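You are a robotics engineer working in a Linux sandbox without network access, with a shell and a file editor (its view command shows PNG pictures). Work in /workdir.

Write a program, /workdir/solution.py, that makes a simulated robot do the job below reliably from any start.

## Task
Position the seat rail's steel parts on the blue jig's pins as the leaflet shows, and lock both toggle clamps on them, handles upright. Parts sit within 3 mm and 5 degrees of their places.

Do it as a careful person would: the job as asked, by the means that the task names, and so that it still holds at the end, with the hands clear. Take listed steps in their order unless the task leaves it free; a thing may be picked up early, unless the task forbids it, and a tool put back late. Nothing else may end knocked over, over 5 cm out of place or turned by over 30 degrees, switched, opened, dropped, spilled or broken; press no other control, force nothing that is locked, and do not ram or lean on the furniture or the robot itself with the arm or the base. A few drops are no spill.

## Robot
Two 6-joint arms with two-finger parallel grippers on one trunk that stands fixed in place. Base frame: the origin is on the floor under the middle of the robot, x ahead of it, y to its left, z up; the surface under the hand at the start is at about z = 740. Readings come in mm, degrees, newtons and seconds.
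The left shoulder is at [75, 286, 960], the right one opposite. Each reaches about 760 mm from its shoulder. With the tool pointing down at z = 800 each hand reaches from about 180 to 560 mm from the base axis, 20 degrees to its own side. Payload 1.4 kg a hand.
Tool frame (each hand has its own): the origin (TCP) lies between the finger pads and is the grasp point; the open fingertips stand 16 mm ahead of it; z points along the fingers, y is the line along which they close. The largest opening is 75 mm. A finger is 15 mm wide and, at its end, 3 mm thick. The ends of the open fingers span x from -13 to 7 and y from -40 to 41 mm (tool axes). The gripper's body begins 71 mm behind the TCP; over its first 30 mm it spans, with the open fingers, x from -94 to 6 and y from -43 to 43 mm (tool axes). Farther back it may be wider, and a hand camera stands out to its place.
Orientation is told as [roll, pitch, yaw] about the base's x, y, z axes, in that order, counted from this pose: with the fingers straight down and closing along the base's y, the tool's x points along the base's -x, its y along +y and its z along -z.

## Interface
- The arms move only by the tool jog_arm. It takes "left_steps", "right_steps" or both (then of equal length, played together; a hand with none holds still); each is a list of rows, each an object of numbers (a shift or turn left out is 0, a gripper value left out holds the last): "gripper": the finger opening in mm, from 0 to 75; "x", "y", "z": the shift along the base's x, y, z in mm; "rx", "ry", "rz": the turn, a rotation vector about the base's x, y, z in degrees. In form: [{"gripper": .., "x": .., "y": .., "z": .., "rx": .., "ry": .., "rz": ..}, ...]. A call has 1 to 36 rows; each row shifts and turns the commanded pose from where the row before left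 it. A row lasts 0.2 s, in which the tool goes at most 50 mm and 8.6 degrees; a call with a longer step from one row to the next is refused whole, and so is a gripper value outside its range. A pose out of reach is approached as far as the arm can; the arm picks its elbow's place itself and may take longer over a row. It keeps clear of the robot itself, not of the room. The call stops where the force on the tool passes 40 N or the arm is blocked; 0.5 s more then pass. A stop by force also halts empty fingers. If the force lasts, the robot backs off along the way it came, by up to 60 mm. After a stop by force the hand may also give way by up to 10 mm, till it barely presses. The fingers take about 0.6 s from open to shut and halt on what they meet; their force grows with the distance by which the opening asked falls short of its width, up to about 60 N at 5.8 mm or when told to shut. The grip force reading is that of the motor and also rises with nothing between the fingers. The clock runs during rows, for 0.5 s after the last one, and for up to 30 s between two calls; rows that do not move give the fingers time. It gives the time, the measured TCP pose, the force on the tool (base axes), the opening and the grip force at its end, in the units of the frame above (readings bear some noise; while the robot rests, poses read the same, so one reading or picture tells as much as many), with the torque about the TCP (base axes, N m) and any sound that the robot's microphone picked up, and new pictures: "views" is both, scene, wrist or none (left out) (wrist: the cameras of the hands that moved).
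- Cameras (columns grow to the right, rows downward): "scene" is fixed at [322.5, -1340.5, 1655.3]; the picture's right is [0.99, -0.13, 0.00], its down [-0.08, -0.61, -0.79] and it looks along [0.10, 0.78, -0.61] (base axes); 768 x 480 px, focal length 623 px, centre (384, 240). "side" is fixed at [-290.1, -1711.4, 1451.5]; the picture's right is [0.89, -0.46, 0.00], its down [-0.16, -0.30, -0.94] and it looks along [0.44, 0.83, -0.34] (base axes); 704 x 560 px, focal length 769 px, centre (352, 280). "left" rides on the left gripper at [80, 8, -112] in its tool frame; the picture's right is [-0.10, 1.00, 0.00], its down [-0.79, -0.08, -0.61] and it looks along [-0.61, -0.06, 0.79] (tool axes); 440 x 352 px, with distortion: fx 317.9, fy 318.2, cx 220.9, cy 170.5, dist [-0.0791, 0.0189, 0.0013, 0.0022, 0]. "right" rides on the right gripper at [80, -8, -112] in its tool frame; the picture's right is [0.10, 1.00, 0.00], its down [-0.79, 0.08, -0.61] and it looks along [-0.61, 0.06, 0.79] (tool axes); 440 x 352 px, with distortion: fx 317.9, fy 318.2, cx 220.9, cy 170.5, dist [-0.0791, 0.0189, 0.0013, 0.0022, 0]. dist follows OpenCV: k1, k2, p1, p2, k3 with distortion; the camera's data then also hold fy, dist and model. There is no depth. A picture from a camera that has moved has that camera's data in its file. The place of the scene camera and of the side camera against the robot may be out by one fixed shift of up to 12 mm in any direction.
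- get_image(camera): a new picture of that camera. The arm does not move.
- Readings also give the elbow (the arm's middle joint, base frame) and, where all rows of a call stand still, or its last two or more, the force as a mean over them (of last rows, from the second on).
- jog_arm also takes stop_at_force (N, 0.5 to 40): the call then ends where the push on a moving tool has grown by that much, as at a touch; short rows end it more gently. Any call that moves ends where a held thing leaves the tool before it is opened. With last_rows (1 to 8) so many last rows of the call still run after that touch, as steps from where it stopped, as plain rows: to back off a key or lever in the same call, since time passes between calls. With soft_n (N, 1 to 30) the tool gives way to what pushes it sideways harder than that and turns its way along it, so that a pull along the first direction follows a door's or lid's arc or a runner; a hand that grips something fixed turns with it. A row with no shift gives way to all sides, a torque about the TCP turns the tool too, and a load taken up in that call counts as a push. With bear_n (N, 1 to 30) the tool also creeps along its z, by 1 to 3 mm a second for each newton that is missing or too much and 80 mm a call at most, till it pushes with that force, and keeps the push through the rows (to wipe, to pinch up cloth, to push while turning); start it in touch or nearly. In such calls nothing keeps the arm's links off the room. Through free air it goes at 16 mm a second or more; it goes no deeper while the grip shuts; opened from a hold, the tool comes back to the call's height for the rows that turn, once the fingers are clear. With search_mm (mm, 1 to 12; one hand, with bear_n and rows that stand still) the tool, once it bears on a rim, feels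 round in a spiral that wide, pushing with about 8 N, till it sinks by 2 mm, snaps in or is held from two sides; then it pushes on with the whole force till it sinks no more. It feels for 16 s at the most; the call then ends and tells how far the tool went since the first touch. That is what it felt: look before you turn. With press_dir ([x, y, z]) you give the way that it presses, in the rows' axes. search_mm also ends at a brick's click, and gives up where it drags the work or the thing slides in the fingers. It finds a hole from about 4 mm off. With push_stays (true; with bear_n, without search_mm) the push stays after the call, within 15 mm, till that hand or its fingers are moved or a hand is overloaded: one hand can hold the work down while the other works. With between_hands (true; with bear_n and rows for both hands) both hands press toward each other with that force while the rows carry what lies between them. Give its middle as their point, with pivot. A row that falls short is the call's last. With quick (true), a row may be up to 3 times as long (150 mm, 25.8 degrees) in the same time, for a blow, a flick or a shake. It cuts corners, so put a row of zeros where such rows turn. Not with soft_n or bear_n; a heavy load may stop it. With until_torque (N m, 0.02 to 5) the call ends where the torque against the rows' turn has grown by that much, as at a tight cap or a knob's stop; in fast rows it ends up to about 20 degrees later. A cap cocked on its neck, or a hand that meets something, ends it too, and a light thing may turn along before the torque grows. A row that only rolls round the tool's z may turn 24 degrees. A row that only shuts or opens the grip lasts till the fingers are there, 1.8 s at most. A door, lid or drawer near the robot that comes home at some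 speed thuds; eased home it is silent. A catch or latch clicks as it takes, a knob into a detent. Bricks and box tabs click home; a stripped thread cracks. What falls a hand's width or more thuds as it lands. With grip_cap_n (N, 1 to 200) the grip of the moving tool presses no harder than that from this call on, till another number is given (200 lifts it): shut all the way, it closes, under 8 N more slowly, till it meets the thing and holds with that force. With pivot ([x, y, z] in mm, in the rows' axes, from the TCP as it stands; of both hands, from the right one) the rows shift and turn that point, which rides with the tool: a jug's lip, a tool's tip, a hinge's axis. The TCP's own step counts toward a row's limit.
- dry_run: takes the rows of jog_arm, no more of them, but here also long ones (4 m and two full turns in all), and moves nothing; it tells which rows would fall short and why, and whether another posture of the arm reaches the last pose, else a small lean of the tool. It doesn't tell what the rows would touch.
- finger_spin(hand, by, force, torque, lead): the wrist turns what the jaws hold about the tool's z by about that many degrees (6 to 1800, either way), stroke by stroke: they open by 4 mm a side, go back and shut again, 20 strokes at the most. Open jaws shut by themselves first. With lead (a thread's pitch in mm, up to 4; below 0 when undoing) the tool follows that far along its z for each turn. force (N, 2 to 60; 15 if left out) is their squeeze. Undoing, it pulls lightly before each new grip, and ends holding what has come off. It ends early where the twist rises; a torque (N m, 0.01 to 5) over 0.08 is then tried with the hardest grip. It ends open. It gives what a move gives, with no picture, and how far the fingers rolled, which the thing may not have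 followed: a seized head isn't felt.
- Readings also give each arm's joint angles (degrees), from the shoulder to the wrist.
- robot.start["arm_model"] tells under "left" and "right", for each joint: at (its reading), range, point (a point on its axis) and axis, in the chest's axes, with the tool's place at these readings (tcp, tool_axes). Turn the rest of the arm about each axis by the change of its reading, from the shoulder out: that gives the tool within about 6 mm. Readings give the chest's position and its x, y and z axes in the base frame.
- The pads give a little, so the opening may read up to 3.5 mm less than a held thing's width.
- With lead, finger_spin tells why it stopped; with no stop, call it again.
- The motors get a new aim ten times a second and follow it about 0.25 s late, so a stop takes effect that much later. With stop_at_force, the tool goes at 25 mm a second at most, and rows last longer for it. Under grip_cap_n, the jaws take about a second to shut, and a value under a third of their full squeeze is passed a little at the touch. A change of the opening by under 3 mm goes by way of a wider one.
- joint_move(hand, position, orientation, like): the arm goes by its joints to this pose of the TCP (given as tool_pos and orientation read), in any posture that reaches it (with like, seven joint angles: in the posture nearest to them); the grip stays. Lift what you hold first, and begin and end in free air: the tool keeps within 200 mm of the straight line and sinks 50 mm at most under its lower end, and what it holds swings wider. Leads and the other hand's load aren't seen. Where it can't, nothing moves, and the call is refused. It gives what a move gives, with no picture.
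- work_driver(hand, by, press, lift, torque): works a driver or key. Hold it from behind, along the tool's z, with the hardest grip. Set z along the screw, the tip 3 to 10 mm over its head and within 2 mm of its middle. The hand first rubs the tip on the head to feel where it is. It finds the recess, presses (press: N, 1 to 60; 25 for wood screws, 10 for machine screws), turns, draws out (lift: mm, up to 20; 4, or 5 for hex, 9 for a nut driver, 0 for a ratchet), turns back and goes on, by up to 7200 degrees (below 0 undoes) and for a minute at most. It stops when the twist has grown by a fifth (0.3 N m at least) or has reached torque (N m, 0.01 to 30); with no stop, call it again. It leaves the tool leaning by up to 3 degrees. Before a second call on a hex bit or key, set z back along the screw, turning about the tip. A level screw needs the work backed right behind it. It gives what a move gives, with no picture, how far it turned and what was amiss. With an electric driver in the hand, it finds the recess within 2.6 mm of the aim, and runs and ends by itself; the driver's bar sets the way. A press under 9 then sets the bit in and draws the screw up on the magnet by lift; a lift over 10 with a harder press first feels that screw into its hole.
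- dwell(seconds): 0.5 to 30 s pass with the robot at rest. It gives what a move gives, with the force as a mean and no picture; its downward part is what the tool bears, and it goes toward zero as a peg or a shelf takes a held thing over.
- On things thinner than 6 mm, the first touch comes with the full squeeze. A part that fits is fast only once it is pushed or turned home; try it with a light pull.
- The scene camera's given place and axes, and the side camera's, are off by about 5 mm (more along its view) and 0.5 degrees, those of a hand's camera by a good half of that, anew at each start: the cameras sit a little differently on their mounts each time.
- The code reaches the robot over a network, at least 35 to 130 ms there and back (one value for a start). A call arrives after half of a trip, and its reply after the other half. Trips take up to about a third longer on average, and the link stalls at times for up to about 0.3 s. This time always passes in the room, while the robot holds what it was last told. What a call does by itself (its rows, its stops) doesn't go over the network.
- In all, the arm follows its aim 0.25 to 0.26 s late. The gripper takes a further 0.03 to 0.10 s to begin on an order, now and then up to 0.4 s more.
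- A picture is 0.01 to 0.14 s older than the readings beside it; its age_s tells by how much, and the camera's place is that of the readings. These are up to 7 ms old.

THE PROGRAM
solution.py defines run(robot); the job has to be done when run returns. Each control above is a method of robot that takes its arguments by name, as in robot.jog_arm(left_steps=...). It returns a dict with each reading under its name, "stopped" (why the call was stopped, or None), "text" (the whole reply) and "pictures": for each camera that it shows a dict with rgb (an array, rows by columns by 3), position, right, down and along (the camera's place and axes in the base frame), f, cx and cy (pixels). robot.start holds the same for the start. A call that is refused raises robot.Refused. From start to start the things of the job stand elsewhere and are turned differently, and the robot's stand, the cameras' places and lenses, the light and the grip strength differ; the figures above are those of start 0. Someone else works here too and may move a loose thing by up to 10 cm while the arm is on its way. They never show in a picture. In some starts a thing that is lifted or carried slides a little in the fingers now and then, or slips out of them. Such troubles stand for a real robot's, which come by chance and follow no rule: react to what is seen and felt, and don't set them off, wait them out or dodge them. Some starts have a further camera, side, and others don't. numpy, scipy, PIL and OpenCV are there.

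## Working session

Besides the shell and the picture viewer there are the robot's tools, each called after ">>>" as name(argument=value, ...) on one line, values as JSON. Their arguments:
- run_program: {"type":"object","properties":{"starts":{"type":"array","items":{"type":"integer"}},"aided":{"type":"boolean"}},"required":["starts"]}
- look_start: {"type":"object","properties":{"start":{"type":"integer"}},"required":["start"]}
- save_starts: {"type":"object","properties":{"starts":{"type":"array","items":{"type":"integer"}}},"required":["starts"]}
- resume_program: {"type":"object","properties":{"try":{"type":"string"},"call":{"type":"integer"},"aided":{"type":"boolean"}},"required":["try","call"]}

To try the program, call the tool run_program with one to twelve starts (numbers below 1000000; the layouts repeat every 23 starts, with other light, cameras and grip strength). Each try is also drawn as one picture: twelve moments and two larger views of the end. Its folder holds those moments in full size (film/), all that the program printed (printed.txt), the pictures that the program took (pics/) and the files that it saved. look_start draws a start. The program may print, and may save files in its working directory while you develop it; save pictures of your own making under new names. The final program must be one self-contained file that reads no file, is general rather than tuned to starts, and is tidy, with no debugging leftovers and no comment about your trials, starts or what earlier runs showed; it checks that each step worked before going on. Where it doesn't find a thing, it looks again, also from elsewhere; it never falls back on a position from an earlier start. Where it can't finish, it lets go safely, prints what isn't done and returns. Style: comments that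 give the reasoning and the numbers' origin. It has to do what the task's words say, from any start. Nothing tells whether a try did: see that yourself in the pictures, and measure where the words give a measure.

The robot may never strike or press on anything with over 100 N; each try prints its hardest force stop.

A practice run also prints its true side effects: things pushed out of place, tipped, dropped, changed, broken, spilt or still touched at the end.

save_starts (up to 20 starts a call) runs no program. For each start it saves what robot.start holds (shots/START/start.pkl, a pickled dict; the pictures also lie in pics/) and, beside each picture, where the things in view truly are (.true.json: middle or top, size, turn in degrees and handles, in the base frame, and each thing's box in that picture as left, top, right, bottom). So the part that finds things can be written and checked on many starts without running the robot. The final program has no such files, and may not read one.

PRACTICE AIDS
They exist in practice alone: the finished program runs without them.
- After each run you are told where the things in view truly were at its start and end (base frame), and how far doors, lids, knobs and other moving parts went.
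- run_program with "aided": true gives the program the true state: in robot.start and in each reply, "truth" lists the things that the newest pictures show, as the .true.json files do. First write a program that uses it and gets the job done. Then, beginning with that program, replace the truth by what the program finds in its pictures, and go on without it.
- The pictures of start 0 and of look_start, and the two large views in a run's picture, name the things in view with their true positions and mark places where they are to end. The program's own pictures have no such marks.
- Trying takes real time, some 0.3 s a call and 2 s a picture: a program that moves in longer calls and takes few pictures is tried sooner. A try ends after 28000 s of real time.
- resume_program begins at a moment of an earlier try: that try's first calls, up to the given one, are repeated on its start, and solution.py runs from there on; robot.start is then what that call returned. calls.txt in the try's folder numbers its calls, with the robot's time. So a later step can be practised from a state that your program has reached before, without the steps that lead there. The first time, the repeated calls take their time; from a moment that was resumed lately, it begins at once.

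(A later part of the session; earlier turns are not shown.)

```bash
cd /workdir; ls; ls src dev tmp | head -150; cat tmp/x12.py; cat dev/build.sh; cat dev/limit dev/inject
```

```text
dev
pics
runs
shots
solution.py
src
start0
tmp
dev:
base0.py
base1.py
build.sh
ed.py
env.py
fitdev.py
hooks.py
inject
kin.py
lg
limit
models.py
mont.py
ov.py
replay.py
vis.py
wraps.py

src:
p1_geometry.py
p2_shapes.py
p3_kinds.py
p4_vision.py
p5_belief.py
p6_arm.py
p7_room.py
p8_plan.py
p9_job.py

tmp:
a.py
a1.py
a10.py
a2.py
a3.py
a4.py
a5.py
b.py
c.py
c2.py
c3.py
c4.py
cal.pkl
cal0.pkl
cal12.pkl
cal13.pkl
cal22.pkl
cal5.pkl
cal9.pkl
d.py
d1.py
d2.py
d2_1.txt
d3.py
d4.py
d5.py
d6.py
drops.pkl
e.py
e1.py
e10.py
e11.py
e12.py
e13.py
e14.py
e15.py
e16.py
e17.py
e18.py
e19.py
e2.py
e20.py
e21.py
e22.py
e23.py
e24.py
e25.py
e26.py
e27.py
e3.py
e4.py
e5.py
e6.py
e7.py
e8.py
e9.py
exp1.py
exp2.py
exp3.py
exp4.py
f.py
final_038.py
final_044.py
g.py
grip.pkl
h.py
h2.py
j.py
j1.py
k.py
k1.py
k2.py
k3.py
k4.py
k5.py
k6.py
l20.py
layouts.pkl
leaf.pkl
leaf.py
lens.pkl
log.pkl
m.jpg
m0.jpg
m1.jpg
m12.jpg
m2.jpg
m_channel.jpg
m_seat.jpg
n1.py
n2.py
n3.py
n4.py
nuts.pkl
o0.txt
o1
o1.txt
o2
o2.txt
ov.png
ov0.png
ov1.png
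p.py
pl_a.txt
pl_b.txt
plan.py
planA.txt
planB.txt
q.py
r.py
r2.py
run_collect.py
s1.py
sc0.jpg
sc1.jpg
sc2.jpg
sc3.jpg
sh1.py
sh2.py
class _Done(Exception): pass
def experiment(job, robot):
    room, pl = job.room, job.planner; rng = _D.rng; tl = lambda T: round(math.degrees(math.acos(np.clip(T[2, 2], -1, 1))))
    nm = pl.next_move
    try:
        job.survey([k for k, _ in STEPS])
        small = [p for p in room.parts if p.kind.body.radius < 100]; rng.shuffle(small)
        big = [p for p in room.parts if p.kind.body.radius > 100]; rng.shuffle(big)
        for part in small[:1] + big[:1] + small[1:3] + big[1:] + small[3:]:
            if not part.known or part.tumbled: continue
            kind, here = part.kind, room.place(part); spaces = {h: Space(room, h, skip=[part]) for h in HANDS}
            starts = ranked((pl.stance(spaces[h], kind, here, g, True) + g.pinch.cost - 4 * abs(g.pose[2, 0]), h, g) for h in HANDS for g in GRIPS[kind])[:8]
            mode = 'flip' if part in big else rng.choice(['far', 'far', 'shelf', 'side']); ground = room.ground.copy(); opts = []
            if mode == 'far':
                pl.SPOTS = np.array([lying(*s) for s in rng.uniform((620, -450, 0), (740, 300, 360), (4000, 3))]); room.ground[:, 0] = -400, 400
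            spots = pl.free_spots(part, (), None)[0]; room.ground = ground; pl.__dict__.pop('SPOTS', None)
            if mode == 'shelf':
                if min(carry(room.place(room.jig), np.c_[ground, [0, 0]])[:, 0]) > 200: mode = 'side'
                else: spots = np.array([lying(*s) for s in rng.uniform((165, -250, 0), (180, 0, 360), (500, 3))])
            for st in starts:
                ax = np.cross(UP, st[2].pose[:3, 2]); ax = unit(ax) if np.linalg.norm(ax) > .05 else st[2].pose[:3, 1]
                R = Rotation.from_rotvec({'flip': 112, 'far': rng.uniform(80, 110), 'side': rng.uniform(80, 120), 'shelf': 0}[mode] * ax, degrees=True).as_matrix()
                opts = pl.layings(part, spaces, st, spots[rng.permutation(len(spots))[:400]], R) if len(spots) else []
                if opts: break
            if not opts: _log('CASE none', kind.name, mode); continue
            _, hand, grip, place = opts[rng.integers(len(opts))]
            _log('CASE setup', kind.name, mode, place.pose[:3, 3], tl(place.pose))
            try: job.pick(part, hand, grip); job.put(part, hand, place); room.lose(part)
            except Setback as e:
                _log('setup failed', e)
                if isinstance(e, Slip): room.lose(part)
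                try: job.back_off()
                except Setback: pass
            def only(parts):
                m = nm([part] if part.tumbled or not any(p.tumbled for p in parts) else [p for p in parts if p.tumbled])
                _log('CASE state', room.place(part)[:3, 3], _err(room, part), 'ANY' if m and m[3].pinch.anyhow else '', m and ('jig' if m[4].jig else f'tilt{tl(m[4].pose)}'))
                if m and m[4].jig: raise _Done
                return m
            pl.next_move = only; job.PATIENCE = 7; t0 = _D.clock
            try: job.insist(lambda: job.load(kind), lambda: False)
            except _Done: _log('CASE recovered', kind.name, mode, round(_D.clock - t0))
            except (TimeoutError, LookupError) as e:
                _log('CASE FAILED', kind.name, mode, e)
                if not part.known: room.parts.remove(part)
                if any(map(room.held, HANDS)): break
            _D.repeats = 0
    except KeyboardInterrupt: print('DEV STOP')
    except Exception: _log(_tb.format_exc()); print(_tb.format_exc()[-600:])
    print('END', _D.clock)
#!/bin/bash
# build.sh            dev build     build.sh TRY CALL   dev build that resumes     build.sh final
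cd /workdir
cat src/p*.py > solution.py
if [ "$1" != final ]; then
  if [ -n "$1" ]; then echo "RESUME = ('$1', $2)" >> solution.py; else echo "RESUME = None" >> solution.py; fi
  cat dev/hooks.py $3 >> solution.py
fi
python3 -m py_compile solution.py && rm -rf __pycache__
1100
0
```

```bash
cd /workdir; cat dev/hooks.py dev/wraps.py; wc -l src/*
```

```text
# ======================================================================= DEV HOOKS
import pickle as _pk, time as _tm, os as _os, traceback as _tb, io as _io, sys as _sys
np.set_printoptions(precision=1, suppress=True, linewidth=200)
_NAMES = {'deep rail channel': CHANNEL, 'shallow closing panel': PANEL, 'dark bulkhead': BULKHEAD, 'weld nut': NUT, 'seat bracket': SEAT, 'belt bracket': BELT}
class _D: limit = float(open('/workdir/dev/limit').read()); repeats = 0; why = None; calls = 0; clock = 0; truth = []; depth = 0; job = None; pics = 0; log = None; t0 = _tm.time(); last = None; force = {}
def _log(*a):
    if _D.log is None: _D.log = open('dev.txt', 'w')
    print(f"[{_D.calls:4d} {_D.clock:6.0f}s]" + '  ' * _D.depth, *a, file=_D.log, flush=True)
class _Robot:
    def __init__(s, r): s.r = r; s.start = r.start; s.Refused = r.Refused
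    def __getattr__(s, n):
        f = getattr(s.r, n)
        def g(**k):
            if _D.clock > _D.limit or _D.repeats > 5: raise KeyboardInterrupt
            rep = f(**k); _D.calls += 1; _D.clock = rep.get('clock', _D.clock); _D.last = rep
            if n == 'get_image':
                t = rep.get('truth'); _D.truth = (t.get('things', []) if isinstance(t, dict) else t) or []
            if n != 'get_image' and (rep.get('stopped') or any(w in rep['text'] for w in ('reach', 'short', 'sound', 'heard', 'thud', 'click'))):
                _log('!!', rep.get('stopped'), '|', ' / '.join(l for l in rep['text'].split('\n') if not l.startswith(('left_', 'right_', 'chest', 'clock', 'stopped in')))[:400])
            return rep
        return g
def _desc(a):
    if isinstance(a, Thing): return a.kind.name
    if isinstance(a, Kind): return a.name
    if isinstance(a, str): return a
    if isinstance(a, Place): return f"{'jig' if a.jig else 'table'}{a.pose[:3,3]}@{math.degrees(math.atan2(a.pose[1,0],a.pose[0,0])):.0f}"
    if isinstance(a, Grip): return f"grip(w{a.pinch.width} pitch{-math.degrees(math.asin(a.pose[2,0])):.0f}" + ('' if np.allclose(a.pose, a.coming) else f" askew{untwist(inv(a.pose)@a.coming)[3:].round()} way{a.way}") + ')'
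    if isinstance(a, (int, float)): return f"{a:.1f}"
    return ''
def _wrap(cls, name, after=None):
    f = getattr(cls, name)
    def g(s, *a, **k):
        if not after: _log(name, *filter(None, map(_desc, a)))
        _D.depth += 1; c = _tm.process_time(); n = _D.calls
        try: r = f(s, *a, **k)
        except Setback as e:
            _D.depth -= 1; _log(name, 'SETBACK', e)
            if _D.depth == 0: _D.repeats = _D.repeats + 1 if str(e) == _D.why and "injected" not in str(e) else 0; _D.why = str(e)
            raise
        _D.depth -= 1
        if after: _log(name, after(s, r, *a, **k), f"({_D.calls-n} calls, cpu {_tm.process_time()-c:.1f})")
        return r
    setattr(cls, name, g)
def _cl(room, c):
    return f" angle {room.angle(c, CLAMP_AXLES[room.clamps.index(c)]):.1f} true {[t['now'] for t in _D.truth if t['name'].endswith('clamp')]}"
def _err(room, part):
    T = room.place(part); c = [t for t in _D.truth if _NAMES.get(t['name']) is part.kind]
    if not c: return ''
    pts = carry(T, np.vstack(part.kind.body.solids)); m = carry(T, part.kind.body.middle)
    t = min(c, key=lambda t: np.linalg.norm(m - t['centre'])); per = 360 / len(part.kind.turns)
    dy = (math.degrees(math.atan2(T[1, 0], T[0, 0])) - (t['yaw'] - 90) + per / 2) % per - per / 2
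    return f" e{m - t['centre']} {dy:.0f}d tilt{math.degrees(math.acos(min(1,T[2,2]))):.0f}/{t['tilt']}"
def _after_look(room, view, camera, doubts={}):
    k = 2 if camera in HANDS else 1
    im = (255 * (view.rgb / 255.) ** 0.7).astype(np.uint8); im[view.mask > 0] = im[view.mask > 0] * 0.8
    im = cv2.resize(im, None, fx=k, fy=k, interpolation=cv2.INTER_CUBIC); out = []
    for th in [room.jig, room.leaflet] + room.clamps + room.parts:
        if not th.known: continue
        T = inv(room.belief.camera(camera)) @ room.place(th); tr = Trace(view, th.kind, T, room.blockers(camera, th))
        if len(tr.points):
            for u in (tr.at(T)[0] + .5) * k - .5: cv2.circle(im, tuple(np.rint(u * 16).astype(int)), 10, (255, 0, 0) if th.fit else (0, 255, 255), -1, cv2.LINE_AA, 4)
        if th.fit and (th.parent in HANDS or th in doubts or th is room.jig or (th in room.parts and th.parent is None and th.sightings < 2 and th.fit.share > .6)):
            out.append(f"{th.kind.name[:5]}{'*' if th.parent in HANDS else ''} q{th.fit.quality:.2f} sh{th.fit.share:.1f} s{th.fit.surprise:.0f}{'D' if th.fit.doubt is not None else ''}" + (_err(room, th) if th in room.parts else _cl(room, th) if th in room.clamps else ''))
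        elif th in doubts: out.append(f"{th.kind.name[:5]} NOFIT")
    _os.makedirs('ov', exist_ok=True); cv2.imwrite(f'ov/{_D.calls:04d}.jpg', im[..., ::-1], [1, 88])
    _save(f'ov/{_D.calls:04d}.pkl', dict(before=_D.before, picture=_D.last['pictures'][camera], camera=camera, truth=_D.truth, doubts=[(([room.jig, room.leaflet] + room.clamps + room.parts).index(t), d) for t, d in doubts.items()]))
    return f"{camera}: " + '; '.join(out) + (f" missing {[t.kind.name[:4] for t in room.missing()]}" if room.missing() else '')
_G = {k: v for k, v in globals().items() if isinstance(v, Kind)}
_CLS = {k: v for k, v in globals().items() if isinstance(v, type) and k[0] != '_'}
class _P(_pk.Pickler):
    def persistent_id(s, o):
        if isinstance(o, Kind): return next(k for k, v in _G.items() if v is o)
        if isinstance(o, _Robot): return 'robot'
        if isinstance(o, type) and _CLS.get(o.__name__) is o: return 'class ' + o.__name__
        if isinstance(o, View) and not hasattr(o, '_keep'): return 'none'
class _U(_pk.Unpickler):
    def persistent_load(s, i): return s.robot if i == 'robot' else None if i == 'none' else _CLS[i[6:]] if i.startswith('class ') else _G[i]
def _dumps(o):
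    b = _io.BytesIO(); _P(b).dump(o); return b.getvalue()
def _loads(b, robot):
    u = _U(_io.BytesIO(b)); u.robot = robot; return u.load()
def _save(fn, o): open(fn, 'wb').write(_pk.dumps(o))
_look = Room.look
def _look2(s, *a, **k):
    _D.before = _dumps(_D.job); return _look(s, *a, **k)
Room.look = _look2
_wrap(Room, 'look', _after_look)
exec(open('/workdir/dev/wraps.py').read())
def _lenses(job, robot):
    job.room.lenses = {h: View(h, _pk.loads(open('/workdir/tmp/lens.pkl', 'rb').read())[h]) for h in HANDS}
    for v in job.room.lenses.values(): v.mask[300:] = 1; v.mask[200:, :110] = 1; v.mask[200:, 330:] = 1
_run, _Job = run, Job
def run(robot):
    global Job
    robot = _Robot(robot); _os.makedirs('ov', exist_ok=True)
    if RESUME:
        d = _pk.load(open(f'/workdir/runs/{RESUME[0]}/ov/{RESUME[1]:04d}.pkl', 'rb')); _D.calls = RESUME[1] - 1
        job = _loads(d['before'], robot); _lenses(job, robot)
    else: job = _Job(robot)
    if 'experiment' in globals(): _D.job = job; return experiment(job, robot)
    _D.job = job; Job = lambda r: job; work = job.work
    def work2():
        try: work()
        except Exception: _log(_tb.format_exc()); print(_tb.format_exc()[-500:]); raise
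    _Job.work = lambda s: work2()
    try: _run(robot)
    except KeyboardInterrupt: print('DEV STOP')
    print(f"END calls {_D.calls} clock {_D.clock:.0f} cpu {_tm.process_time():.0f} real {_tm.time() - _D.t0:.0f}")
for _n in ('survey', 'pick', 'put', 'back_off', 'look_at', 'lock'): _wrap(Job, _n)
_wrap(Job, 'travel', lambda s, r, hand, goal, gap=None: f"{hand} {s.belief.tool(hand)[:3,3]} q{goal.round()} off{s.arms[hand].q-goal} legs{getattr(_D,'legs',0)}")
_wrap(Job, 'settle', lambda s, r, hand, aim, spots, tol, free=True: f"tol {tol} miss {np.array(s.miss(hand,aim,spots))} sag{s.arms[hand].sag}")
_wrap(Job, 'press', lambda s, r, hand, aim, spots, tol: f"tol {tol} miss {np.array(s.miss(hand,aim,spots))}")
_wrap(Job, 'slide', lambda s, r, hand, aim: f"miss {untwist(inv(aim)@s.belief.tool(hand))} F{np.array(_D.last[hand+'_wrist_force'])}")
_wrap(Arm, 'nudge', lambda s, r, goal, shake=False: f"{'shake ' if shake else ''}off {s.q-goal} dp {forward(s.hand,s.q)[:3,3]-forward(s.hand,goal)[:3,3]} F{np.array(_D.last[s.hand+'_wrist_force'])}")
_wrap(Arm, 'grip', lambda s, r, gap, force=200: f"{gap} cap {force:.0f} -> {s.gap} {_D.last[s.hand+'_gripper_force']}N")
_wrap(Planner, 'next_move', lambda s, r, parts: 'NONE' if r is None else f"{s.room.place(r[1])[:3,3]} -> " + ' '.join(map(_desc, r)))
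_wrap(Job, 'seated', lambda s, r, part, hand, place: f"{r} {part.kind.name} {untwist(inv(s.planner.pose_of(place)) @ s.room.place(part))}")
_route = Space.route
def _route2(s, goal, cloud, margin):
    r = _route(s, goal, cloud, margin); _D.legs = r and [round(x[1]) for x in r]
    if r is None: _log('ROUTE None', margin); _save(f'ov/route{_D.calls:04d}.pkl', dict(before=_dumps(_D.job), hand=s.hand, goal=goal, cloud=cloud, margin=margin))
    return r
Space.route = _route2
_anchor = Arm.anchor
def _anchor2(s):
    q, n = s.q, _D.calls; _anchor(s)
    if _D.calls == n or np.abs(s.q - q).max() > 0.5: _log('anchor', 'REFUSED' if _D.calls == n else s.q - q)
Arm.anchor = _anchor2
_D.inject = float(open('/workdir/dev/inject').read()); _D.carry = False; _D.rng = np.random.default_rng()
_glide, _travel = Arm.glide, Job.travel
def _travel2(s, hand, goal, gap=None):
    _D.carry = s.room.held(hand)
    try: return _travel(s, hand, goal, gap)
    finally: _D.carry = False
def _glide2(s, path, gap=None):
    if not _D.carry or _D.rng.random() > _D.inject * (0.5 if _D.carry.kind is CHANNEL else 1) * (not getattr(_D.carry, "dropped", 0)): return _glide(s, path, gap)
    qs = [s.q] + [q for q, _ in path]; L = np.cumsum([0] + [np.linalg.norm((b - a) * Space.LEVERS) for a, b in zip(qs, qs[1:])])
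    at = L[-1] * _D.rng.uniform(0.1, 0.8); k = int(np.searchsorted(L, at))
    _glide(s, path[:k - 1] + [(qs[k - 1] + (qs[k] - qs[k - 1]) * (at - L[k - 1]) / (L[k] - L[k - 1]), path[k - 1][1])], gap)
    _log('INJECT drop', _D.carry.kind.name, _D.job.room.place(_D.carry)[:3, 3], 'jig frame', (inv(_D.job.room.place(_D.job.room.jig)) @ _D.job.room.place(_D.carry))[:3, 3])
    _D.carry.dropped = 1; s.grip(_D.carry.grip.wide); s.play([s.aim] * 3)
    raise Slip('left the tool (injected)')
Arm.glide, Job.travel = _glide2, _travel2
   161 src/p1_geometry.py
   139 src/p2_shapes.py
   206 src/p3_kinds.py
   276 src/p4_vision.py
   147 src/p5_belief.py
   124 src/p6_arm.py
   272 src/p7_room.py
   466 src/p8_plan.py
   385 src/p9_job.py
  2176 total
```

```bash
cd /workdir; cat src/p9_job.py
```

```text
# ------------------------------------------------------------------------------- job

class Job:
    """The steps of the leaflet. One arm works at a time; the other waits drawn in, at its own side."""

    PATIENCE = 16  # moves and setbacks that one step of the leaflet may take
    ON_PINS, SET_DOWN = (0.5, 0.5, 0.3, 0.3, 0.3, 1.5), (2, 2, 0.3, 0.1, 0.1, 2)  # how far off a part may be when let go

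    def __init__(self, robot):
        self.arms = {hand: Arm(robot, hand) for hand in HANDS}
        self.room = Room(robot, self.arms)
        self.belief, self.planner = self.room.belief, Planner(self.room)
        self.cameras = [camera for camera in robot.start["pictures"] if camera not in HANDS]
        self.way_out = {}  # for a hand that is down among the things, the pose to back off to
        self.locked = []
        for arm in self.arms.values():
            arm.on_move = self.belief.moved

    # ---- moving

    def margin(self, hand):
        """Room to keep on the way. An arm is some 30 mm off until the jig has been seen from it."""
        return 18.0 if self.room.jig_views[hand] >= 2 else 45.0

    def travel(self, hand, goal, gap=None):
        """Go to these joint angles round all obstacles."""
        arm, part = self.arms[hand], self.room.held(hand)
        cloud = hand_balls(max(arm.gap, gap or 0))
        if part:
            cloud = np.vstack([cloud, balls(carry(inv(self.belief.tool(hand)) @ self.room.place(part), part.kind.skin), 0)])
        margin = self.margin(hand)
        path = Space(self.room, hand, plan=False).route(goal, cloud, margin)
        if path is None:
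            raise Setback(f"the {hand} arm has no clear way")
        self.way_out.pop(hand, None)
        # The slower the arm goes, the closer it keeps to its way.
        arm.glide([(q, (0.7 if part else 1.0) * np.interp(spare, (margin - 14, margin), (0.4, 1))) for q, spare in path], gap)
        if np.abs(arm.q - goal).max() > 5:
            raise Setback(f"the {hand} arm didn't get where it was sent")

    def park(self, hand):
        if np.abs(self.arms[hand].q - Space.PARKED).max() > 5:
            self.travel(hand, Space.PARKED, 75)

    def use(self, hand):
        self.park(HANDS[hand == HANDS[0]])

    def miss(self, hand, aim, spots):
        """How far some spots of the tool frame are from where the aim puts them: across, and too high."""
        error = carry(self.belief.tool(hand), spots) - carry(aim, spots)
        return np.linalg.norm(error[:, :2], axis=1).max(), error[:, 2].mean()

    def slide(self, hand, aim):
        """Go straight and slowly, in pieces short enough for the joints' arcs not to matter."""
        start = self.belief.tool(hand)
        step = untwist(inv(start) @ aim)
        pieces = int(np.linalg.norm(step[:3]) / 28) + 1
        path = [self.belief.joints(hand, start @ twist(step * (k + 1) / pieces)) for k in range(pieces)]
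        self.arms[hand].glide([(q.clip(JOINT_MIN - 2, JOINT_MAX + 2), 0.3) for q in path])

    def creep(self, hand, aim):
        """Go straight in short steps that leave no force behind, so that a part on its pins doesn't jam."""
        start = self.belief.tool(hand)
        step = untwist(inv(start) @ aim)
        for share in np.linspace(0, 1, int(np.linalg.norm(step[:3]) / 10) + 2)[1:]:
            self.arms[hand].nudge(self.belief.joints(hand, start @ twist(step * share)).clip(JOINT_MIN - 2, JOINT_MAX + 2))

    def settle(self, hand, aim, spots, tolerances, free=True):
        """Shake the arm until the spots are near their aim, across and in height. free: whether it is sure to touch nothing."""
        arm = self.arms[hand]
        if free:
            arm.anchor()
        for leniency in (1.0, 1.2, 1.4, 1.6, 1.8, 1.8, 1.8):
            arm.home_in(self.belief.joints(hand, aim)) if free else arm.nudge(self.belief.joints(hand, aim), shake=True)
            if np.all(np.abs(self.miss(hand, aim, spots)) < leniency * np.array(tolerances)):
                return
        raise Setback(f"the {hand} arm won't come to rest at its aim")

    def press(self, hand, aim, spots, tolerance):
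        """Go down to an aim and tell how far above it the arm stays. Only a near miss gets a push, of some 1 N a mm."""
        for push in (0, 2, 4, 6):
            self.arms[hand].nudge(self.belief.joints(hand, shift(z=-push) @ aim), shake=True)
            high = self.miss(hand, aim, spots)[1]
            if high < tolerance or (push and high > 5.5):
                break
        return high

    def look_at(self, hand, thing, R, distance, doubt=None):
        """Look at a thing from about that far along the tool's axis; from elsewhere if that doesn't show it."""
        thing.fit = None
        for tries in range(3):
            goals = list(itertools.islice(self.planner.viewpoints(hand, thing, R, distance + 30 * tries, self.margin(hand)), 1 + 8 * tries))
            if goals:
                self.travel(hand, goals[-1], 75)
                self.room.look(hand, {thing: doubt})
                if not thing.known or (thing.fit and thing.fit.share > 0.3):
                    break
        return thing.known and thing.fit is not None

    def across(self, turn=0):
        """The tool's axes for a slanting view across the rail from the robot's side, which shows heights."""
        J = self.room.place(self.room.jig)
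        return J[:3, :3] @ rz(turn + 180 * (J[0, 0] < 0)) @ ry(-20) @ DOWN

    # ---- finding

    def survey(self, needed):
        """Look round until every thing is found and each loose part has been seen plainly twice.

        The search is longer while a thing of the needed kinds is missing."""
        room = self.room
        lacking = lambda: [thing.kind.name for thing in room.missing() if thing.kind in (JIG, LEAFLET, *needed)]
        for looks in range(45):
            doubtful = [part for part in room.loose() if part.sightings < 2]
            raw = [hand for hand in HANDS if room.jig_views[hand] < 2]
            if not (room.missing() or doubtful or raw) or (looks >= 20 and not lacking()):
                break
            if looks % 10 == 0 and (looks or not room.jig.known):
                for hand in HANDS:
                    self.park(hand)
                room.unseen = np.maximum(room.unseen, 0.05)
                for camera in self.cameras:
                    if room.missing():
                        room.look(camera)
            near = lambda thing, size: np.exp(-0.5 * np.square((room.CELLS - room.place(thing)[:3, 3]) / size).sum(1))
            if room.jig.known and raw:
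                wanted, hands = near(room.jig, 60), raw[:1]
            else:
                wanted = room.unseen * bool(room.missing()) * (near(room.jig, 300) if room.jig.known else 1)
                wanted, hands = wanted + sum(near(part, 20) for part in doubtful) * max(wanted.max(), 0.01), HANDS
            for hand, goal in self.planner.lookouts(wanted, hands, max(map(self.margin, hands)) + 5)[:3]:
                try:
                    self.use(hand)
                    self.travel(hand, goal, 75)
                except Setback:
                    continue
                room.look(hand)
                break
        if lacking():
            raise LookupError("not found: " + ", ".join(lacking()))
        room.note_ground()

    # ---- loading

    def pick(self, part, hand, grip):
        room, belief, arm, kind, pinch = self.room, self.belief, self.arms[hand], part.kind, grip.pinch
        aim = lambda height=0.0: room.place(part) @ shift(*grip.way * height) @ grip.coming
        planned, tips = aim(), FINGERTIP[None]
        part.tried.append((hand, grip))
        self.use(hand)
        if not self.look_at(hand, part, planned[:3, :3], 90 + kind.body.high[2]) or apart(aim(), planned) > 20:
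            raise Setback(f"the {kind.name} isn't where it was")
        if self.planner.stance(Space(room, hand, skip=[part], slack=1.0), kind, room.place(part), grip, True) >= BLOCKED:
            raise Setback(f"the {kind.name} lies otherwise than it seemed")
        rise = self.planner.rise(kind, room.place(part))
        self.travel(hand, belief.joints(hand, aim(rise)), grip.wide)
        room.look(hand)
        if not (part.fit or room.screened(hand, part)) or apart(aim(), planned) > 20:
            raise Setback(f"the {kind.name} isn't where it was")
        self.way_out[hand] = aim(rise)
        self.settle(hand, aim(rise), tips, (2.0, 4.5))
        self.slide(hand, aim(12))
        if pinch.in_holes:  # which leave the fingers 2 mm all round, and take only their tips
            self.settle(hand, aim(10), tips, (1.2, 3.0))
        self.settle(hand, aim(), tips, (1.3, 0.9) if pinch.in_holes else (2.0, 2.3), free=False)

        # The closing jaws centre the part and square it to the pads; the rest stays as it was.
        lay, on_pins, grasp = room.place(part), part.parent is room.jig, belief.tool(hand)
        lifted = lambda height: shift(*lay[:3, :3] @ grip.way * height) @ grasp
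        in_hand = inv(grip.pose @ twist(untwist(inv(aim()) @ grasp) * (1, 0, 1, 0, 1, 0)))
        askew = 0.4 * np.abs(untwist(inv(grip.pose) @ grip.coming)[3:])  # friction may leave some of it
        # Slick pads squeeze sloping faces out of a firm grip, rough ones need it: if one force has failed, another may hold.
        arm.grip(grip.shut, (30, 22, FIRM, 17)[len(part.tried) % 4] if pinch.sloping else FIRM)
        part.grip, part.origin, part.tumbled = grip, Place(lay), False
        belief.put(part, in_hand, np.r_[1.2, 0.8, 1.2, 2 + askew], parent=hand, pivot=shift(*FINGERTIP))
        if pinch.anyhow or abs(arm.gap - abs(pinch.width)) < 6:
            arm.load = kind.weight, carry(in_hand, kind.centre)
            (self.creep if on_pins else self.slide)(hand, lifted(rise))
            if pinch.anyhow or self.in_fingers(part, hand) or room.screened(hand, part):
                return
            self.slide(hand, lifted(rise - 12 if on_pins else 4))
        arm.grip(grip.wide)
        belief.put(part, lay, kind.spread)
        raise Setback(f"the {kind.name} wasn't gripped well")

    def in_fingers(self, part, hand):
        """See how the part sits in the fingers: as it was, slid a little, or swung about the pads."""
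        for doubt in (Room.SLID, 2.5 * Room.SLID, (6, 2, 6, 4, 30, 4)):
            self.room.look(hand, {part: doubt})
            if part.fit:
                return True
        return False

    def put(self, part, hand, place):
        room, belief, arm, kind = self.room, self.belief, self.arms[hand], part.kind
        held = lambda: inv(belief.tool(hand)) @ room.place(part)
        aim = lambda height: shift(z=height) @ self.planner.pose_of(place) @ inv(held())
        holes = lambda: carry(held(), kind.holes)

        def check():
            if place.jig and not self.in_fingers(part, hand):
                raise Setback(f"the {kind.name} isn't seen in the fingers")
            grip = Grip(inv(held()), part.grip.pinch)
            cost = self.planner.stance(Space(room, hand, slack=2.0), kind, self.planner.pose_of(place), grip, False)
            if cost >= BLOCKED and place is not part.origin:
                raise Setback(f"the {kind.name} sits in the fingers otherwise than planned")

        rise, hover = self.planner.rise(kind, self.planner.pose_of(place)), place.through + 5
        self.travel(hand, belief.joints(hand, aim(rise)))
        if not place.jig:
            room.look(hand)
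        check()
        self.way_out[hand] = aim(rise)
        self.settle(hand, aim(rise), holes(), (3.0, 4.5))
        if place.jig:
            self.slide(hand, aim(hover + 2))
            check()
            self.settle(hand, aim(hover), holes(), (1.1, 3.0))
        else:
            self.slide(hand, aim(hover + 6))
        # Down in short steps: a part that has missed its pin holds the soft arm back.
        for height in [*np.arange(hover - 12, 3, -12), 0]:
            high = self.press(hand, aim(height), holes(), 3.5 if height else 1.0)
            if high > 4.5 and height + high > (min(10, place.through / 2) if place.jig else 10):
                raise Setback(f"the {kind.name} doesn't go down")
        # A part that is let go on an edge tips toward the hand, which has to draw out from under it.
        arm.grip(part.grip.free if place.level else part.grip.wide)
        belief.put(part, place.pose, self.ON_PINS if place.jig else self.SET_DOWN, parent=place.jig)
        self.way_out[hand] = shift(z=rise) @ belief.tool(hand) if place.level else belief.tool(hand) @ shift(z=-1.2 * kind.body.radius)
        self.slide(hand, self.way_out[hand])

    def seated(self, part, hand, place):
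        """Whether a part is seen at a place. Across the line of sight a fit is good to 1 mm, and a part that
        is 3 mm too high or 5 degrees askew shows some 2 mm off; along that line a fit tells little.

        Among the jig's many edges a fit may go astray, so one bad view can be outvoted by two good ones."""
        votes = 0
        for turn, doubt in ((0, 1), (40, 2), (-40, 2), (0, 3)):
            self.belief.put(part, place.pose, self.ON_PINS, parent=place.jig)
            seen = self.look_at(hand, part, self.across(turn), 110, doubt * np.array([1.5, 1.5, 3, 1.5, 1.5, 4]))
            wanted, found = (carry(inv(self.belief.camera(hand)) @ T, part.kind.skin) for T in (self.planner.pose_of(place), self.room.place(part)))
            votes += 1 if seen and np.linalg.norm(np.cross(found, unit(wanted)), axis=1).mean() < 1.6 else -1
            if votes > 0:
                # The pins hold it truer than a fit tells; from now on it helps to place the cameras.
                self.belief.put(part, place.pose, [0.4, 0.4, 0.2, 0.2, 0.2, 25 / part.kind.body.radius], parent=place.jig)
                return True
            if votes < -1 and seen:
                break
        if not seen:
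            self.room.lose(part)
        return False

    def place_for(self, part, kind):
        """A part that is left in the hand goes on toward its place if it is of this kind and is seen, else onto
        the table, or at worst back to where it was taken."""
        onward = part.kind is kind and self.in_fingers(part, part.parent)
        moves = self.planner.moves(part, False, aside=None if onward else np.zeros((0, 4)))
        return moves[0][-1] if moves else part.origin

    def load(self, kind):
        """Move one part a step on: onto one of this kind's places, or on the table where that helps."""
        room = self.room
        if part := next(filter(None, map(room.held, HANDS)), None):
            hand, place = part.parent, self.place_for(part, kind)
        else:
            self.survey([kind])
            parts = [part for part in room.parts if part.kind is kind and part not in room.loaded]
            if not (move := self.planner.next_move(parts)):
                for part in parts:  # it may not lie as it seemed, so it is sought anew
                    room.lose(part)
                raise Setback(f"no way to move the {kind.name} is within reach")
            _, part, hand, grip, place = move
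            self.pick(part, hand, grip)
        self.put(part, hand, place)
        if not place.level:
            room.lose(part)
        elif not place.jig:
            part.tried = []
            self.look_at(hand, part, self.belief.tool(hand)[:3, :3], 120)
        elif self.seated(part, hand, place):
            room.loaded[part] = min(room.places[kind], key=lambda other: apart(other.pose, place.pose))
        else:
            raise Setback(f"the {kind.name} doesn't sit right")

    # ---- clamping

    def upright(self, hand, clamp, axle):
        """Look at a clamp's handle, and tell whether it stands upright; its angle is seen to about 1 degree."""
        for turn, doubt in ((0, 2), (30, 8), (-30, 30)):
            if self.look_at(hand, clamp, self.across(turn), 130, (0, 0, 0, doubt, 0, 0)):
                return abs(self.room.angle(clamp, axle)) < 2.5
        raise Setback("a clamp's handle isn't seen")

    def lock(self, clamp, axle):
        """Pinch a clamp's handle, swing it up, push it home and see that it stays there."""
        room, belief = self.room, self.belief
        hand, arc = self.planner.swing(clamp, axle)
        arm, aim = self.arms[hand], lambda angle: room.place(room.jig) @ axle @ arc(angle)
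        self.use(hand)
        if not self.upright(hand, clamp, axle):
            now, tips = room.angle(clamp, axle), FINGERTIP[None]
            self.travel(hand, belief.joints(hand, aim(now) @ shift(z=-40)), HANDLE + 14)
            room.look(hand)
            self.way_out[hand] = aim(now) @ shift(z=-40)
            self.settle(hand, aim(now) @ shift(z=-40), tips, (2.5, 4.0))
            self.slide(hand, aim(now))
            self.settle(hand, aim(now), tips, (1.8, 2.5))
            arm.grip(HANDLE - 4)  # lightly, so that the handle can turn between the pads
            try:
                if arm.gap < HANDLE - 3:
                    raise Setback("the fingers missed a clamp's handle")
                # The toggle resists over its last 8 degrees. It is home when the pinch gets no farther at about
                # upright; each degree of command beyond that presses with some 4 N.
                for angle in np.r_[np.arange(now - 8, 8, -8), np.arange(4, -9, -2)]:
                    arm.nudge(belief.joints(hand, aim(angle)))
                    pinch = carry(inv(room.place(room.jig) @ axle) @ belief.tool(hand), PINCH)
                    before, now = now, math.degrees(math.atan2(pinch[1], pinch[2]))
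                    if now < 2 and now - angle > 2.5 and before - now < 0.8:
                        break
            finally:
                belief.put(clamp, axle @ pose(rx(-max(now, 0))), [0.3, 0.3, 0.3, 3, 0.2, 0.2], parent=room.jig)
                self.way_out[hand] = belief.tool(hand) @ shift(z=-40)
                arm.grip(HANDLE + 14)
            self.slide(hand, self.way_out[hand])
            if not self.upright(hand, clamp, axle):
                raise Setback("a clamp's handle isn't upright")
        self.locked.append(clamp)

    # ---- the whole

    def back_off(self):
        """After a setback, a hand that is down among the things goes out the way it came."""
        for hand, arm in self.arms.items():
            if not self.room.held(hand):
                arm.load = None
            if hand in self.way_out and apart(self.way_out[hand], self.belief.tool(hand)) > 5:
                self.creep(hand, self.way_out[hand])
            self.way_out.pop(hand, None)

    def insist(self, step, done):
        """Repeat a step until it is done, backing off after each setback."""
        troubled = False
        for _ in range(self.PATIENCE):
            try:
                if troubled:
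                    troubled = False
                    self.back_off()
                step()
            except Setback as setback:
                print("Trying again:", setback)
                troubled = True
                for part in filter(None, map(self.room.held, HANDS)) if isinstance(setback, Slip) else []:
                    self.room.lose(part)
            if done():
                return
        raise TimeoutError("too many setbacks")

    def work(self):
        for kind, _ in STEPS:
            if self.room.vacant(kind):
                self.insist(lambda: self.load(kind), lambda: not self.room.vacant(kind))
        for clamp, axle in zip(self.room.clamps, CLAMP_AXLES):
            self.insist(lambda: self.lock(clamp, axle), lambda: clamp in self.locked)

    def stand_clear(self):
        """Set down whatever is still held, and draw both arms in."""
        for part in filter(None, map(self.room.held, HANDS)):
            self.put(part, part.parent, self.place_for(part, None))
        for hand in HANDS:
            self.park(hand)

    def undone(self):
        parts = [f"{kind.name} not in place" for kind, _ in STEPS for _ in self.room.vacant(kind)]
        return parts + ["clamp not locked"] * (len(self.room.clamps) - len(self.locked))


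def run(robot):
    job = Job(robot)
    resting = lambda: all(np.abs(arm.q - Space.PARKED).max() <= 5 for arm in job.arms.values())
    for task in (job.work, lambda: job.insist(job.stand_clear, resting)):
        try:
            task()
        except Exception as trouble:  # whatever stopped the work, the hands still have to let go and clear off
            print("Giving up:", trouble)
    print("Not done: " + ", ".join(job.undone()) if job.undone() else "All parts are on their pins and both clamps are locked.")
```

```bash
cd /workdir; sed -n 1,235p src/p8_plan.py
```

```text
# -------------------------------------------------------------------------- planning

BLOCKED = 1000.0  # the cost of what can't be done; the farther from possible, the more is added
COST = operator.itemgetter(0)


def ranked(options):
    """The possible ones of some (cost, ...) tuples, cheapest first."""
    return sorted((option for option in options if option[0] < BLOCKED), key=COST)


class Grip:
    """One way to hold a part: the tool's pose in the part's frame, and the jaws' openings."""

    def __init__(self, tool, pinch):
        self.pose, self.pinch, self.cost = tool, pinch, 0.0
        self.coming, self.way = tool, UP  # the pose before the jaws close, and the way out from there
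        # To come, to hold and to leave.
        self.wide, self.shut, self.free = min(abs(pinch.width + 14), 75), 0 if pinch.width > 0 else 75, min(abs(pinch.width + 7), 75)

    @classmethod
    def shaped(cls, kind, pinch, at, pitch, skew=0.0, lean=0.0, slant=0.0, higher=0.0):
        """A pinch in the frame at, pitched about the closing axis and coming at a slant between the pads."""
        askew = pose(rz(skew) @ rx(lean))
        deeper = np.interp(abs(pitch), (55, 90), (0, 6))  # fingers that come from the side or from below reach past the spot
        tool = pose(ry(-pitch) @ DOWN, (0, 0, higher + HALF_TIP * abs(math.sin(math.radians(pitch))))) @ shift(*deeper * UP - FINGERTIP)
        grip = cls(at @ tool, pinch)
        grip.coming, grip.way = at @ askew @ tool, (at @ askew)[:3, :3] @ ry(slant) @ UP
        # Pitched fingers that close across a long part hold it at a corner only, about which its weight can swing it.
        grip.cost = (pinch.cost + (pitch / (12 if kind.body.radius > 100 and pinch.axis else 30)) ** 2 + (kind.weight * pinch.spot[1] / 70) ** 2
                     + abs(skew) / 6 + abs(lean) / 3 + abs(slant) / 20 + higher)
        return grip

    def like(self, other):
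        """Whether two grips are within some 20 degrees of each other."""
        return np.abs(self.pose - other.pose)[:3, :3].max() < 0.36

    def fits(self, kind):
        """Whether the hand keeps off the part, with the jaws set to pass it by 3 mm a side."""
        def clear(tool, gap):
            return clearance(kind.body, inv(tool), hand_balls(gap)) > 0.5

        for width in self.pinch.width + np.array([14, 22, 32, 44, 58]):
            if width * self.pinch.width > 0 and width <= 75 and clear(self.coming, abs(width - 6)):
                self.wide = abs(width)
                return clear(self.coming, self.wide) and clear(self.pose, self.free)
        return False


def pinchings(kind):
    """Each pinch with its frame in each of the part's symmetric turns, with the hand either way round."""
    found = {}
    for pinch, turn, flip in itertools.product(kind.pinches, kind.turns, (0, 180)):
        at = turn @ pose(rz(pinch.axis + flip), pinch.spot)
        found.setdefault(tuple(at.round(2).flat), (pinch, at))
    return list(found.values())


GRIPS = {kind: [grip for pinch, at in pinchings(kind) for pitch in pinch.pitches
                if (grip := Grip.shaped(kind, pinch, at, pitch)).fits(kind) or pinch.in_holes] for kind, _ in STEPS}


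class Space:
    """The obstacles for one arm. For plans, the other arm is taken to be parked, as it will be."""

    FAR = 60.0  # no distance beyond this matters
    LEVERS = np.radians([600, 600, 480, 280, 220, 150])  # mm that a degree of each joint moves the hand at most
    HALT, EFFORT = 80.0, 200  # what the halt at a waypoint costs, in mm of travel; how many legs are tested at most
    RAISED = np.array([10.0, 90.0, 65.0, 90.0])  # joints 2 to 5 with the hand high over the table and drawn in
    PARKED = np.array([-25.0, -9.0, 98.0, 86.0, 90.0, 0.0])  # beside the shoulder, the fingertips 280 mm over the table

    def __init__(self, room, hand, skip=(), plan=True, slack=0.0):
        """slack: how much of the usual room to spare (mm, and degrees at the joints) a plan may have lost since it was made."""
        self.belief, self.hand, self.slack = room.belief, hand, slack
        solids = room.solids(skip=[room.held(hand), *skip]) + [(SHELF, np.eye(4))]
        if not room.jig.known:  # stay over anything as tall as the clamps
            solids.append((Body([box(160, 900, -900, 900, TABLE_Z, TABLE_Z + 190)]), np.eye(4)))
        if not room.leaflet.known:  # and out of the far half of the table
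            solids.append((Body([box(520, 900, -900, 900, TABLE_Z, TABLE_Z + 280)]), np.eye(4)))
        self.solids = [(body, inv(T), carry(T, body.middle)) for body, T in solids]
        other = HANDS[hand == HANDS[0]]
        q = self.PARKED if plan else self.belief.q[other]
        self.other = np.vstack([carry_balls(self.belief.tool(other, q), ROUGH_BALLS), link_balls(other, q)])

    def gaps(self, q, cloud):
        """The distances of the hand's cloud, and of the forearm, from each obstacle near them."""
        links, points = link_balls(self.hand, q), carry(self.belief.tool(self.hand, q), cloud[:, :3])
        arms = np.vstack([self.other, links[:12]])
        gaps = [(cdist(points, arms[:, :3]) - arms[:, 3] - cloud[:, 3:]).min(), (points[:, 2] - cloud[:, 3]).min() - TABLE_Z,
                clearance(SHELF, inv(forward(self.hand, q)), cloud)]  # the robot itself goes by what its motors read
        points, radii = np.vstack([points, links[12:, :3]]), np.concatenate([cloud[:, 3], links[12:, 3]])
        low, high = (points - radii[:, None]).min(0), (points + radii[:, None]).max(0)
        for body, into, middle in self.solids:
            if np.linalg.norm(middle - middle.clip(low, high)) < body.radius + self.FAR:
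                local = carry(into, points)
                near = np.linalg.norm(local - local.clip(body.low, body.high), axis=1) - radii < self.FAR
                gaps.append((body.distance(local[near]) - radii[near]).min(initial=self.FAR))
        return np.minimum(gaps, self.FAR)

    def cost(self, poses, cloud, margin=1.0):
        """How awkward it is to have the tool at these poses."""
        joints = []
        for T in poses:
            joints.append(self.belief.joints(self.hand, T))
            if leeway(joints[-1]) < 1 - self.slack:
                return BLOCKED + self.FAR - leeway(joints[-1])
        worst = 0.0
        for q in joints:
            gaps = self.gaps(q, cloud)
            if gaps.min() < margin - self.slack:
                return BLOCKED + margin - gaps.min()
            # The straighter the elbow, the less exactly the arm comes to rest.
            worst = max(worst, 4 * np.exp(-gaps / 4).sum() + 3 * math.exp(-leeway(q) / 5) + 4 * math.exp((JOINT_MIN[2] - q[2]) / 12))
        return worst

    def waypoints(self, near, far, room):
        """Joints that may lead away from one end of a way: above it, beside it, drawn in and partly turned."""
        here = forward(self.hand, near)
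        steps = [(0, 0, 35), (0, 0, 80), (0, 0, 130)] + [rz(angle) @ (90, 0, 15) for angle in range(0, 360, 45)]
        nodes = [inverse(self.hand, shift(*step) @ here) for step in steps]
        for up, drawn, rolled, swung in RANDOM.random((20, 4)) ** (1, 1.5, 2, 3):
            q = inverse(self.hand, shift(z=180 * up) @ here)
            q[1:5] += (self.RAISED - q[1:5]) * drawn
            q[[0, 5]] += (far - q)[[0, 5]] * (swung, rolled)
            nodes.append(q)
        # Out of a tight corner, each next one is the roomiest and highest of some small random steps.
        q = near
        while len(nodes) < 43 and room(q) < 40:
            trials = (q + RANDOM.normal(0, 18, (14, 6)) / self.LEVERS).clip(JOINT_MIN, JOINT_MAX)
            q = max(trials, key=lambda trial: min(room(trial), 2 * room((q + trial) / 2)) + 0.2 * forward(self.hand, trial)[2, 3])
            nodes.append(q)
        return np.clip(nodes, JOINT_MIN, JOINT_MAX)

    def route(self, goal, cloud, margin):
        """A short way to the goal, as (joints, the least room on the leg to them); None if there is none.

        Each millimetre with less room than the margin costs a toll, and 14 mm less is too little."""
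        known = {}

        def room(q):
            return known.get(q.tobytes()) or known.setdefault(q.tobytes(), self.gaps(q, cloud).min())

        def toll(gap):
            return 1 + 20 * np.square(np.maximum(margin - gap, 0) / 14)

        def leg(a, b):
            """The cost of a leg and its least room. It is halved until nothing can lie between the tested spots."""
            pieces, cost, tightest = [(a, b)], self.HALT, self.FAR
            for a, b in pieces:
                gaps, length = np.array([room(a), room(b)]), np.abs(b - a) @ self.LEVERS
                if (tightest := min(tightest, *gaps)) < least:
                    return 0, tightest
                if length > max(8, 1.2 * gaps.min(), gaps.sum() - 1.2 * margin):
                    pieces += [(a, (a + b) / 2), ((a + b) / 2, b)]
                else:
                    cost += np.linalg.norm((b - a) * self.LEVERS) * toll(gaps).mean()
            return cost, tightest

        start = self.belief.q[self.hand]
        least, nodes, legs = min(margin - 14, room(start) - 1.5, room(goal) - 1.5), [start, goal], {}
        for rounds in range(self.EFFORT):
            # Legs are tested only when the cheapest chain needs them, with ever less hope in long and tight ones.
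            if rounds in (1, self.EFFORT // 2) and not 0 < legs[0, 1][0] < 2 * self.HALT + np.linalg.norm((goal - start) * self.LEVERS):
                nodes += [q for ends in ((start, goal), (goal, start)) for q in self.waypoints(*ends, room) if room(q) > least]
            gaps, lengths = np.array([room(q) for q in nodes]), cdist(nodes * self.LEVERS, nodes * self.LEVERS)
            risk = lengths / np.add.outer(gaps, gaps).clip(5)
            costs = self.HALT + lengths * (np.add.outer(toll(gaps), toll(gaps)) / 6 + 2 / 3 + rounds * (0.01 + risk / 200))
            for (i, j), (cost, _) in legs.items():
                costs[i, j] = costs[j, i] = cost
            onward, chain = dijkstra(costs, indices=1, return_predecessors=True)[1], [0]
            while chain[-1] > 1 or len(chain) == 1:
                chain.append(onward[chain[-1]])
            if chain[-1] != 1:
                continue
            links = [tuple(sorted(link)) for link in itertools.pairwise(chain)]
            untested = max((link for link in links if link not in legs), key=lambda link: risk[link], default=None)
            if untested is None:
                return [(nodes[k], legs[link][1]) for k, link in zip(chain[1:], links)]
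            legs[untested] = leg(*(nodes[k] for k in untested))
        return None


class Planner:
    """Chooses grips, places to set a part down on the way, and places to look from."""

    DETOUR = 6.0  # setting a part down and taking it anew is worth it only to avoid a very tight or stretched move
    TIGHT = 8.0  # a grip that costs more has under 2 mm or 2 degrees to spare, or is far from plain
    RISK = 20.0  # of taking a part up to the jig, or 500 mm over the table, by its sloping faces
    SPACING = 15.0  # between a part that is set down and its neighbours
    SPOTS = np.array([lying(*spot) for spot in RANDOM.uniform((200, -560, 0), (640, 560, 360), (12000, 3))])

    def __init__(self, room):
        self.room, self.belief = room, room.belief

    def pose_of(self, place):
        return self.room.place(place.jig) @ place.pose

    def rise(self, kind, T):
        """How far a part at T is lifted straight up: clear of the pins' tips on the jig, else clear of its
        neighbours, as far as the robot's shelf over it allows."""
        local, points = inv(self.room.place(self.room.jig)) @ T, carry(T, kind.skin)
        if np.all(np.abs(local[:2, 3]) < JIG.body.high[:2]):
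            return max(35.0, LONG_TIP + 18 - local[2, 3])
        under = SHELF.distance(points * (1, 1, 0) + SHELF.middle * UP) < 8
        return (SHELF.low[2] - 5 - points[under, 2]).clip(15, 35).min(initial=35.0)

    def stance(self, space, kind, T, grip, taking):
        """The cost of taking or leaving a part at T with a grip, with the way out from there."""
        tool, way, rise = (*((grip.coming, grip.way) if taking else (grip.pose, T[2, :3])), self.rise(kind, T))
        frames = [T @ shift(*way * height) for height in np.linspace(0, rise, int(rise / 17) + 1)]
        cost = space.cost([frame @ tool for frame in frames], hand_balls(grip.wide if taking else grip.free))
        if cost < BLOCKED and way[2] < 0.99:  # at a slant, the part itself may meet something
            cost = max(cost, space.cost([frame @ tool for frame in frames[1:]], balls(carry(inv(tool), kind.skin), 0)))
        return cost

    def breed(self, spaces, kind, T, make, choices, count):
        """Good ways to take a part, as (cost, hand, grip), bred from random ones. make turns a choice and so many genes into a grip."""
        def trial(hand, choice, genes):
            grip = make(choice, genes.clip(-1, 1))
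            spare = leeway(self.belief.joints(hand, T @ grip.coming))
            if spare < 1:
                return BLOCKED + Space.FAR - spare, hand, grip, choice, genes.clip(-1, 1)
            cost = self.stance(spaces[hand], kind, T, grip, True) if grip.fits(kind) else 2 * BLOCKED
            return cost + grip.cost * (1 if cost < BLOCKED else 0.1), hand, grip, choice, genes.clip(-1, 1)

        # Each choice keeps its own best, so that a near miss doesn't crowd out the others.
        best = [min((trial(hand, choice, RANDOM.uniform(-1, 1, count)) for _ in range(40)), key=COST) for hand in HANDS for choice in choices]
        for kept, stride in ((12, 0.5), (8, 0.4), (5, 0.25), (3, 0.15), (3, 0.08)):
            best = sorted(best, key=COST)[:kept]
            for k, _ in itertools.product(range(len(best)), range(40)):
                _, hand, _, choice, genes = best[k]
                best[k] = min(best[k], trial(hand, choice, genes + RANDOM.normal(0, stride, count) * (RANDOM.random(count) < 0.5)), key=COST)
        return [entry[:3] for entry in ranked(best)]

    def odd_grips(self, spaces, kind, T):
```

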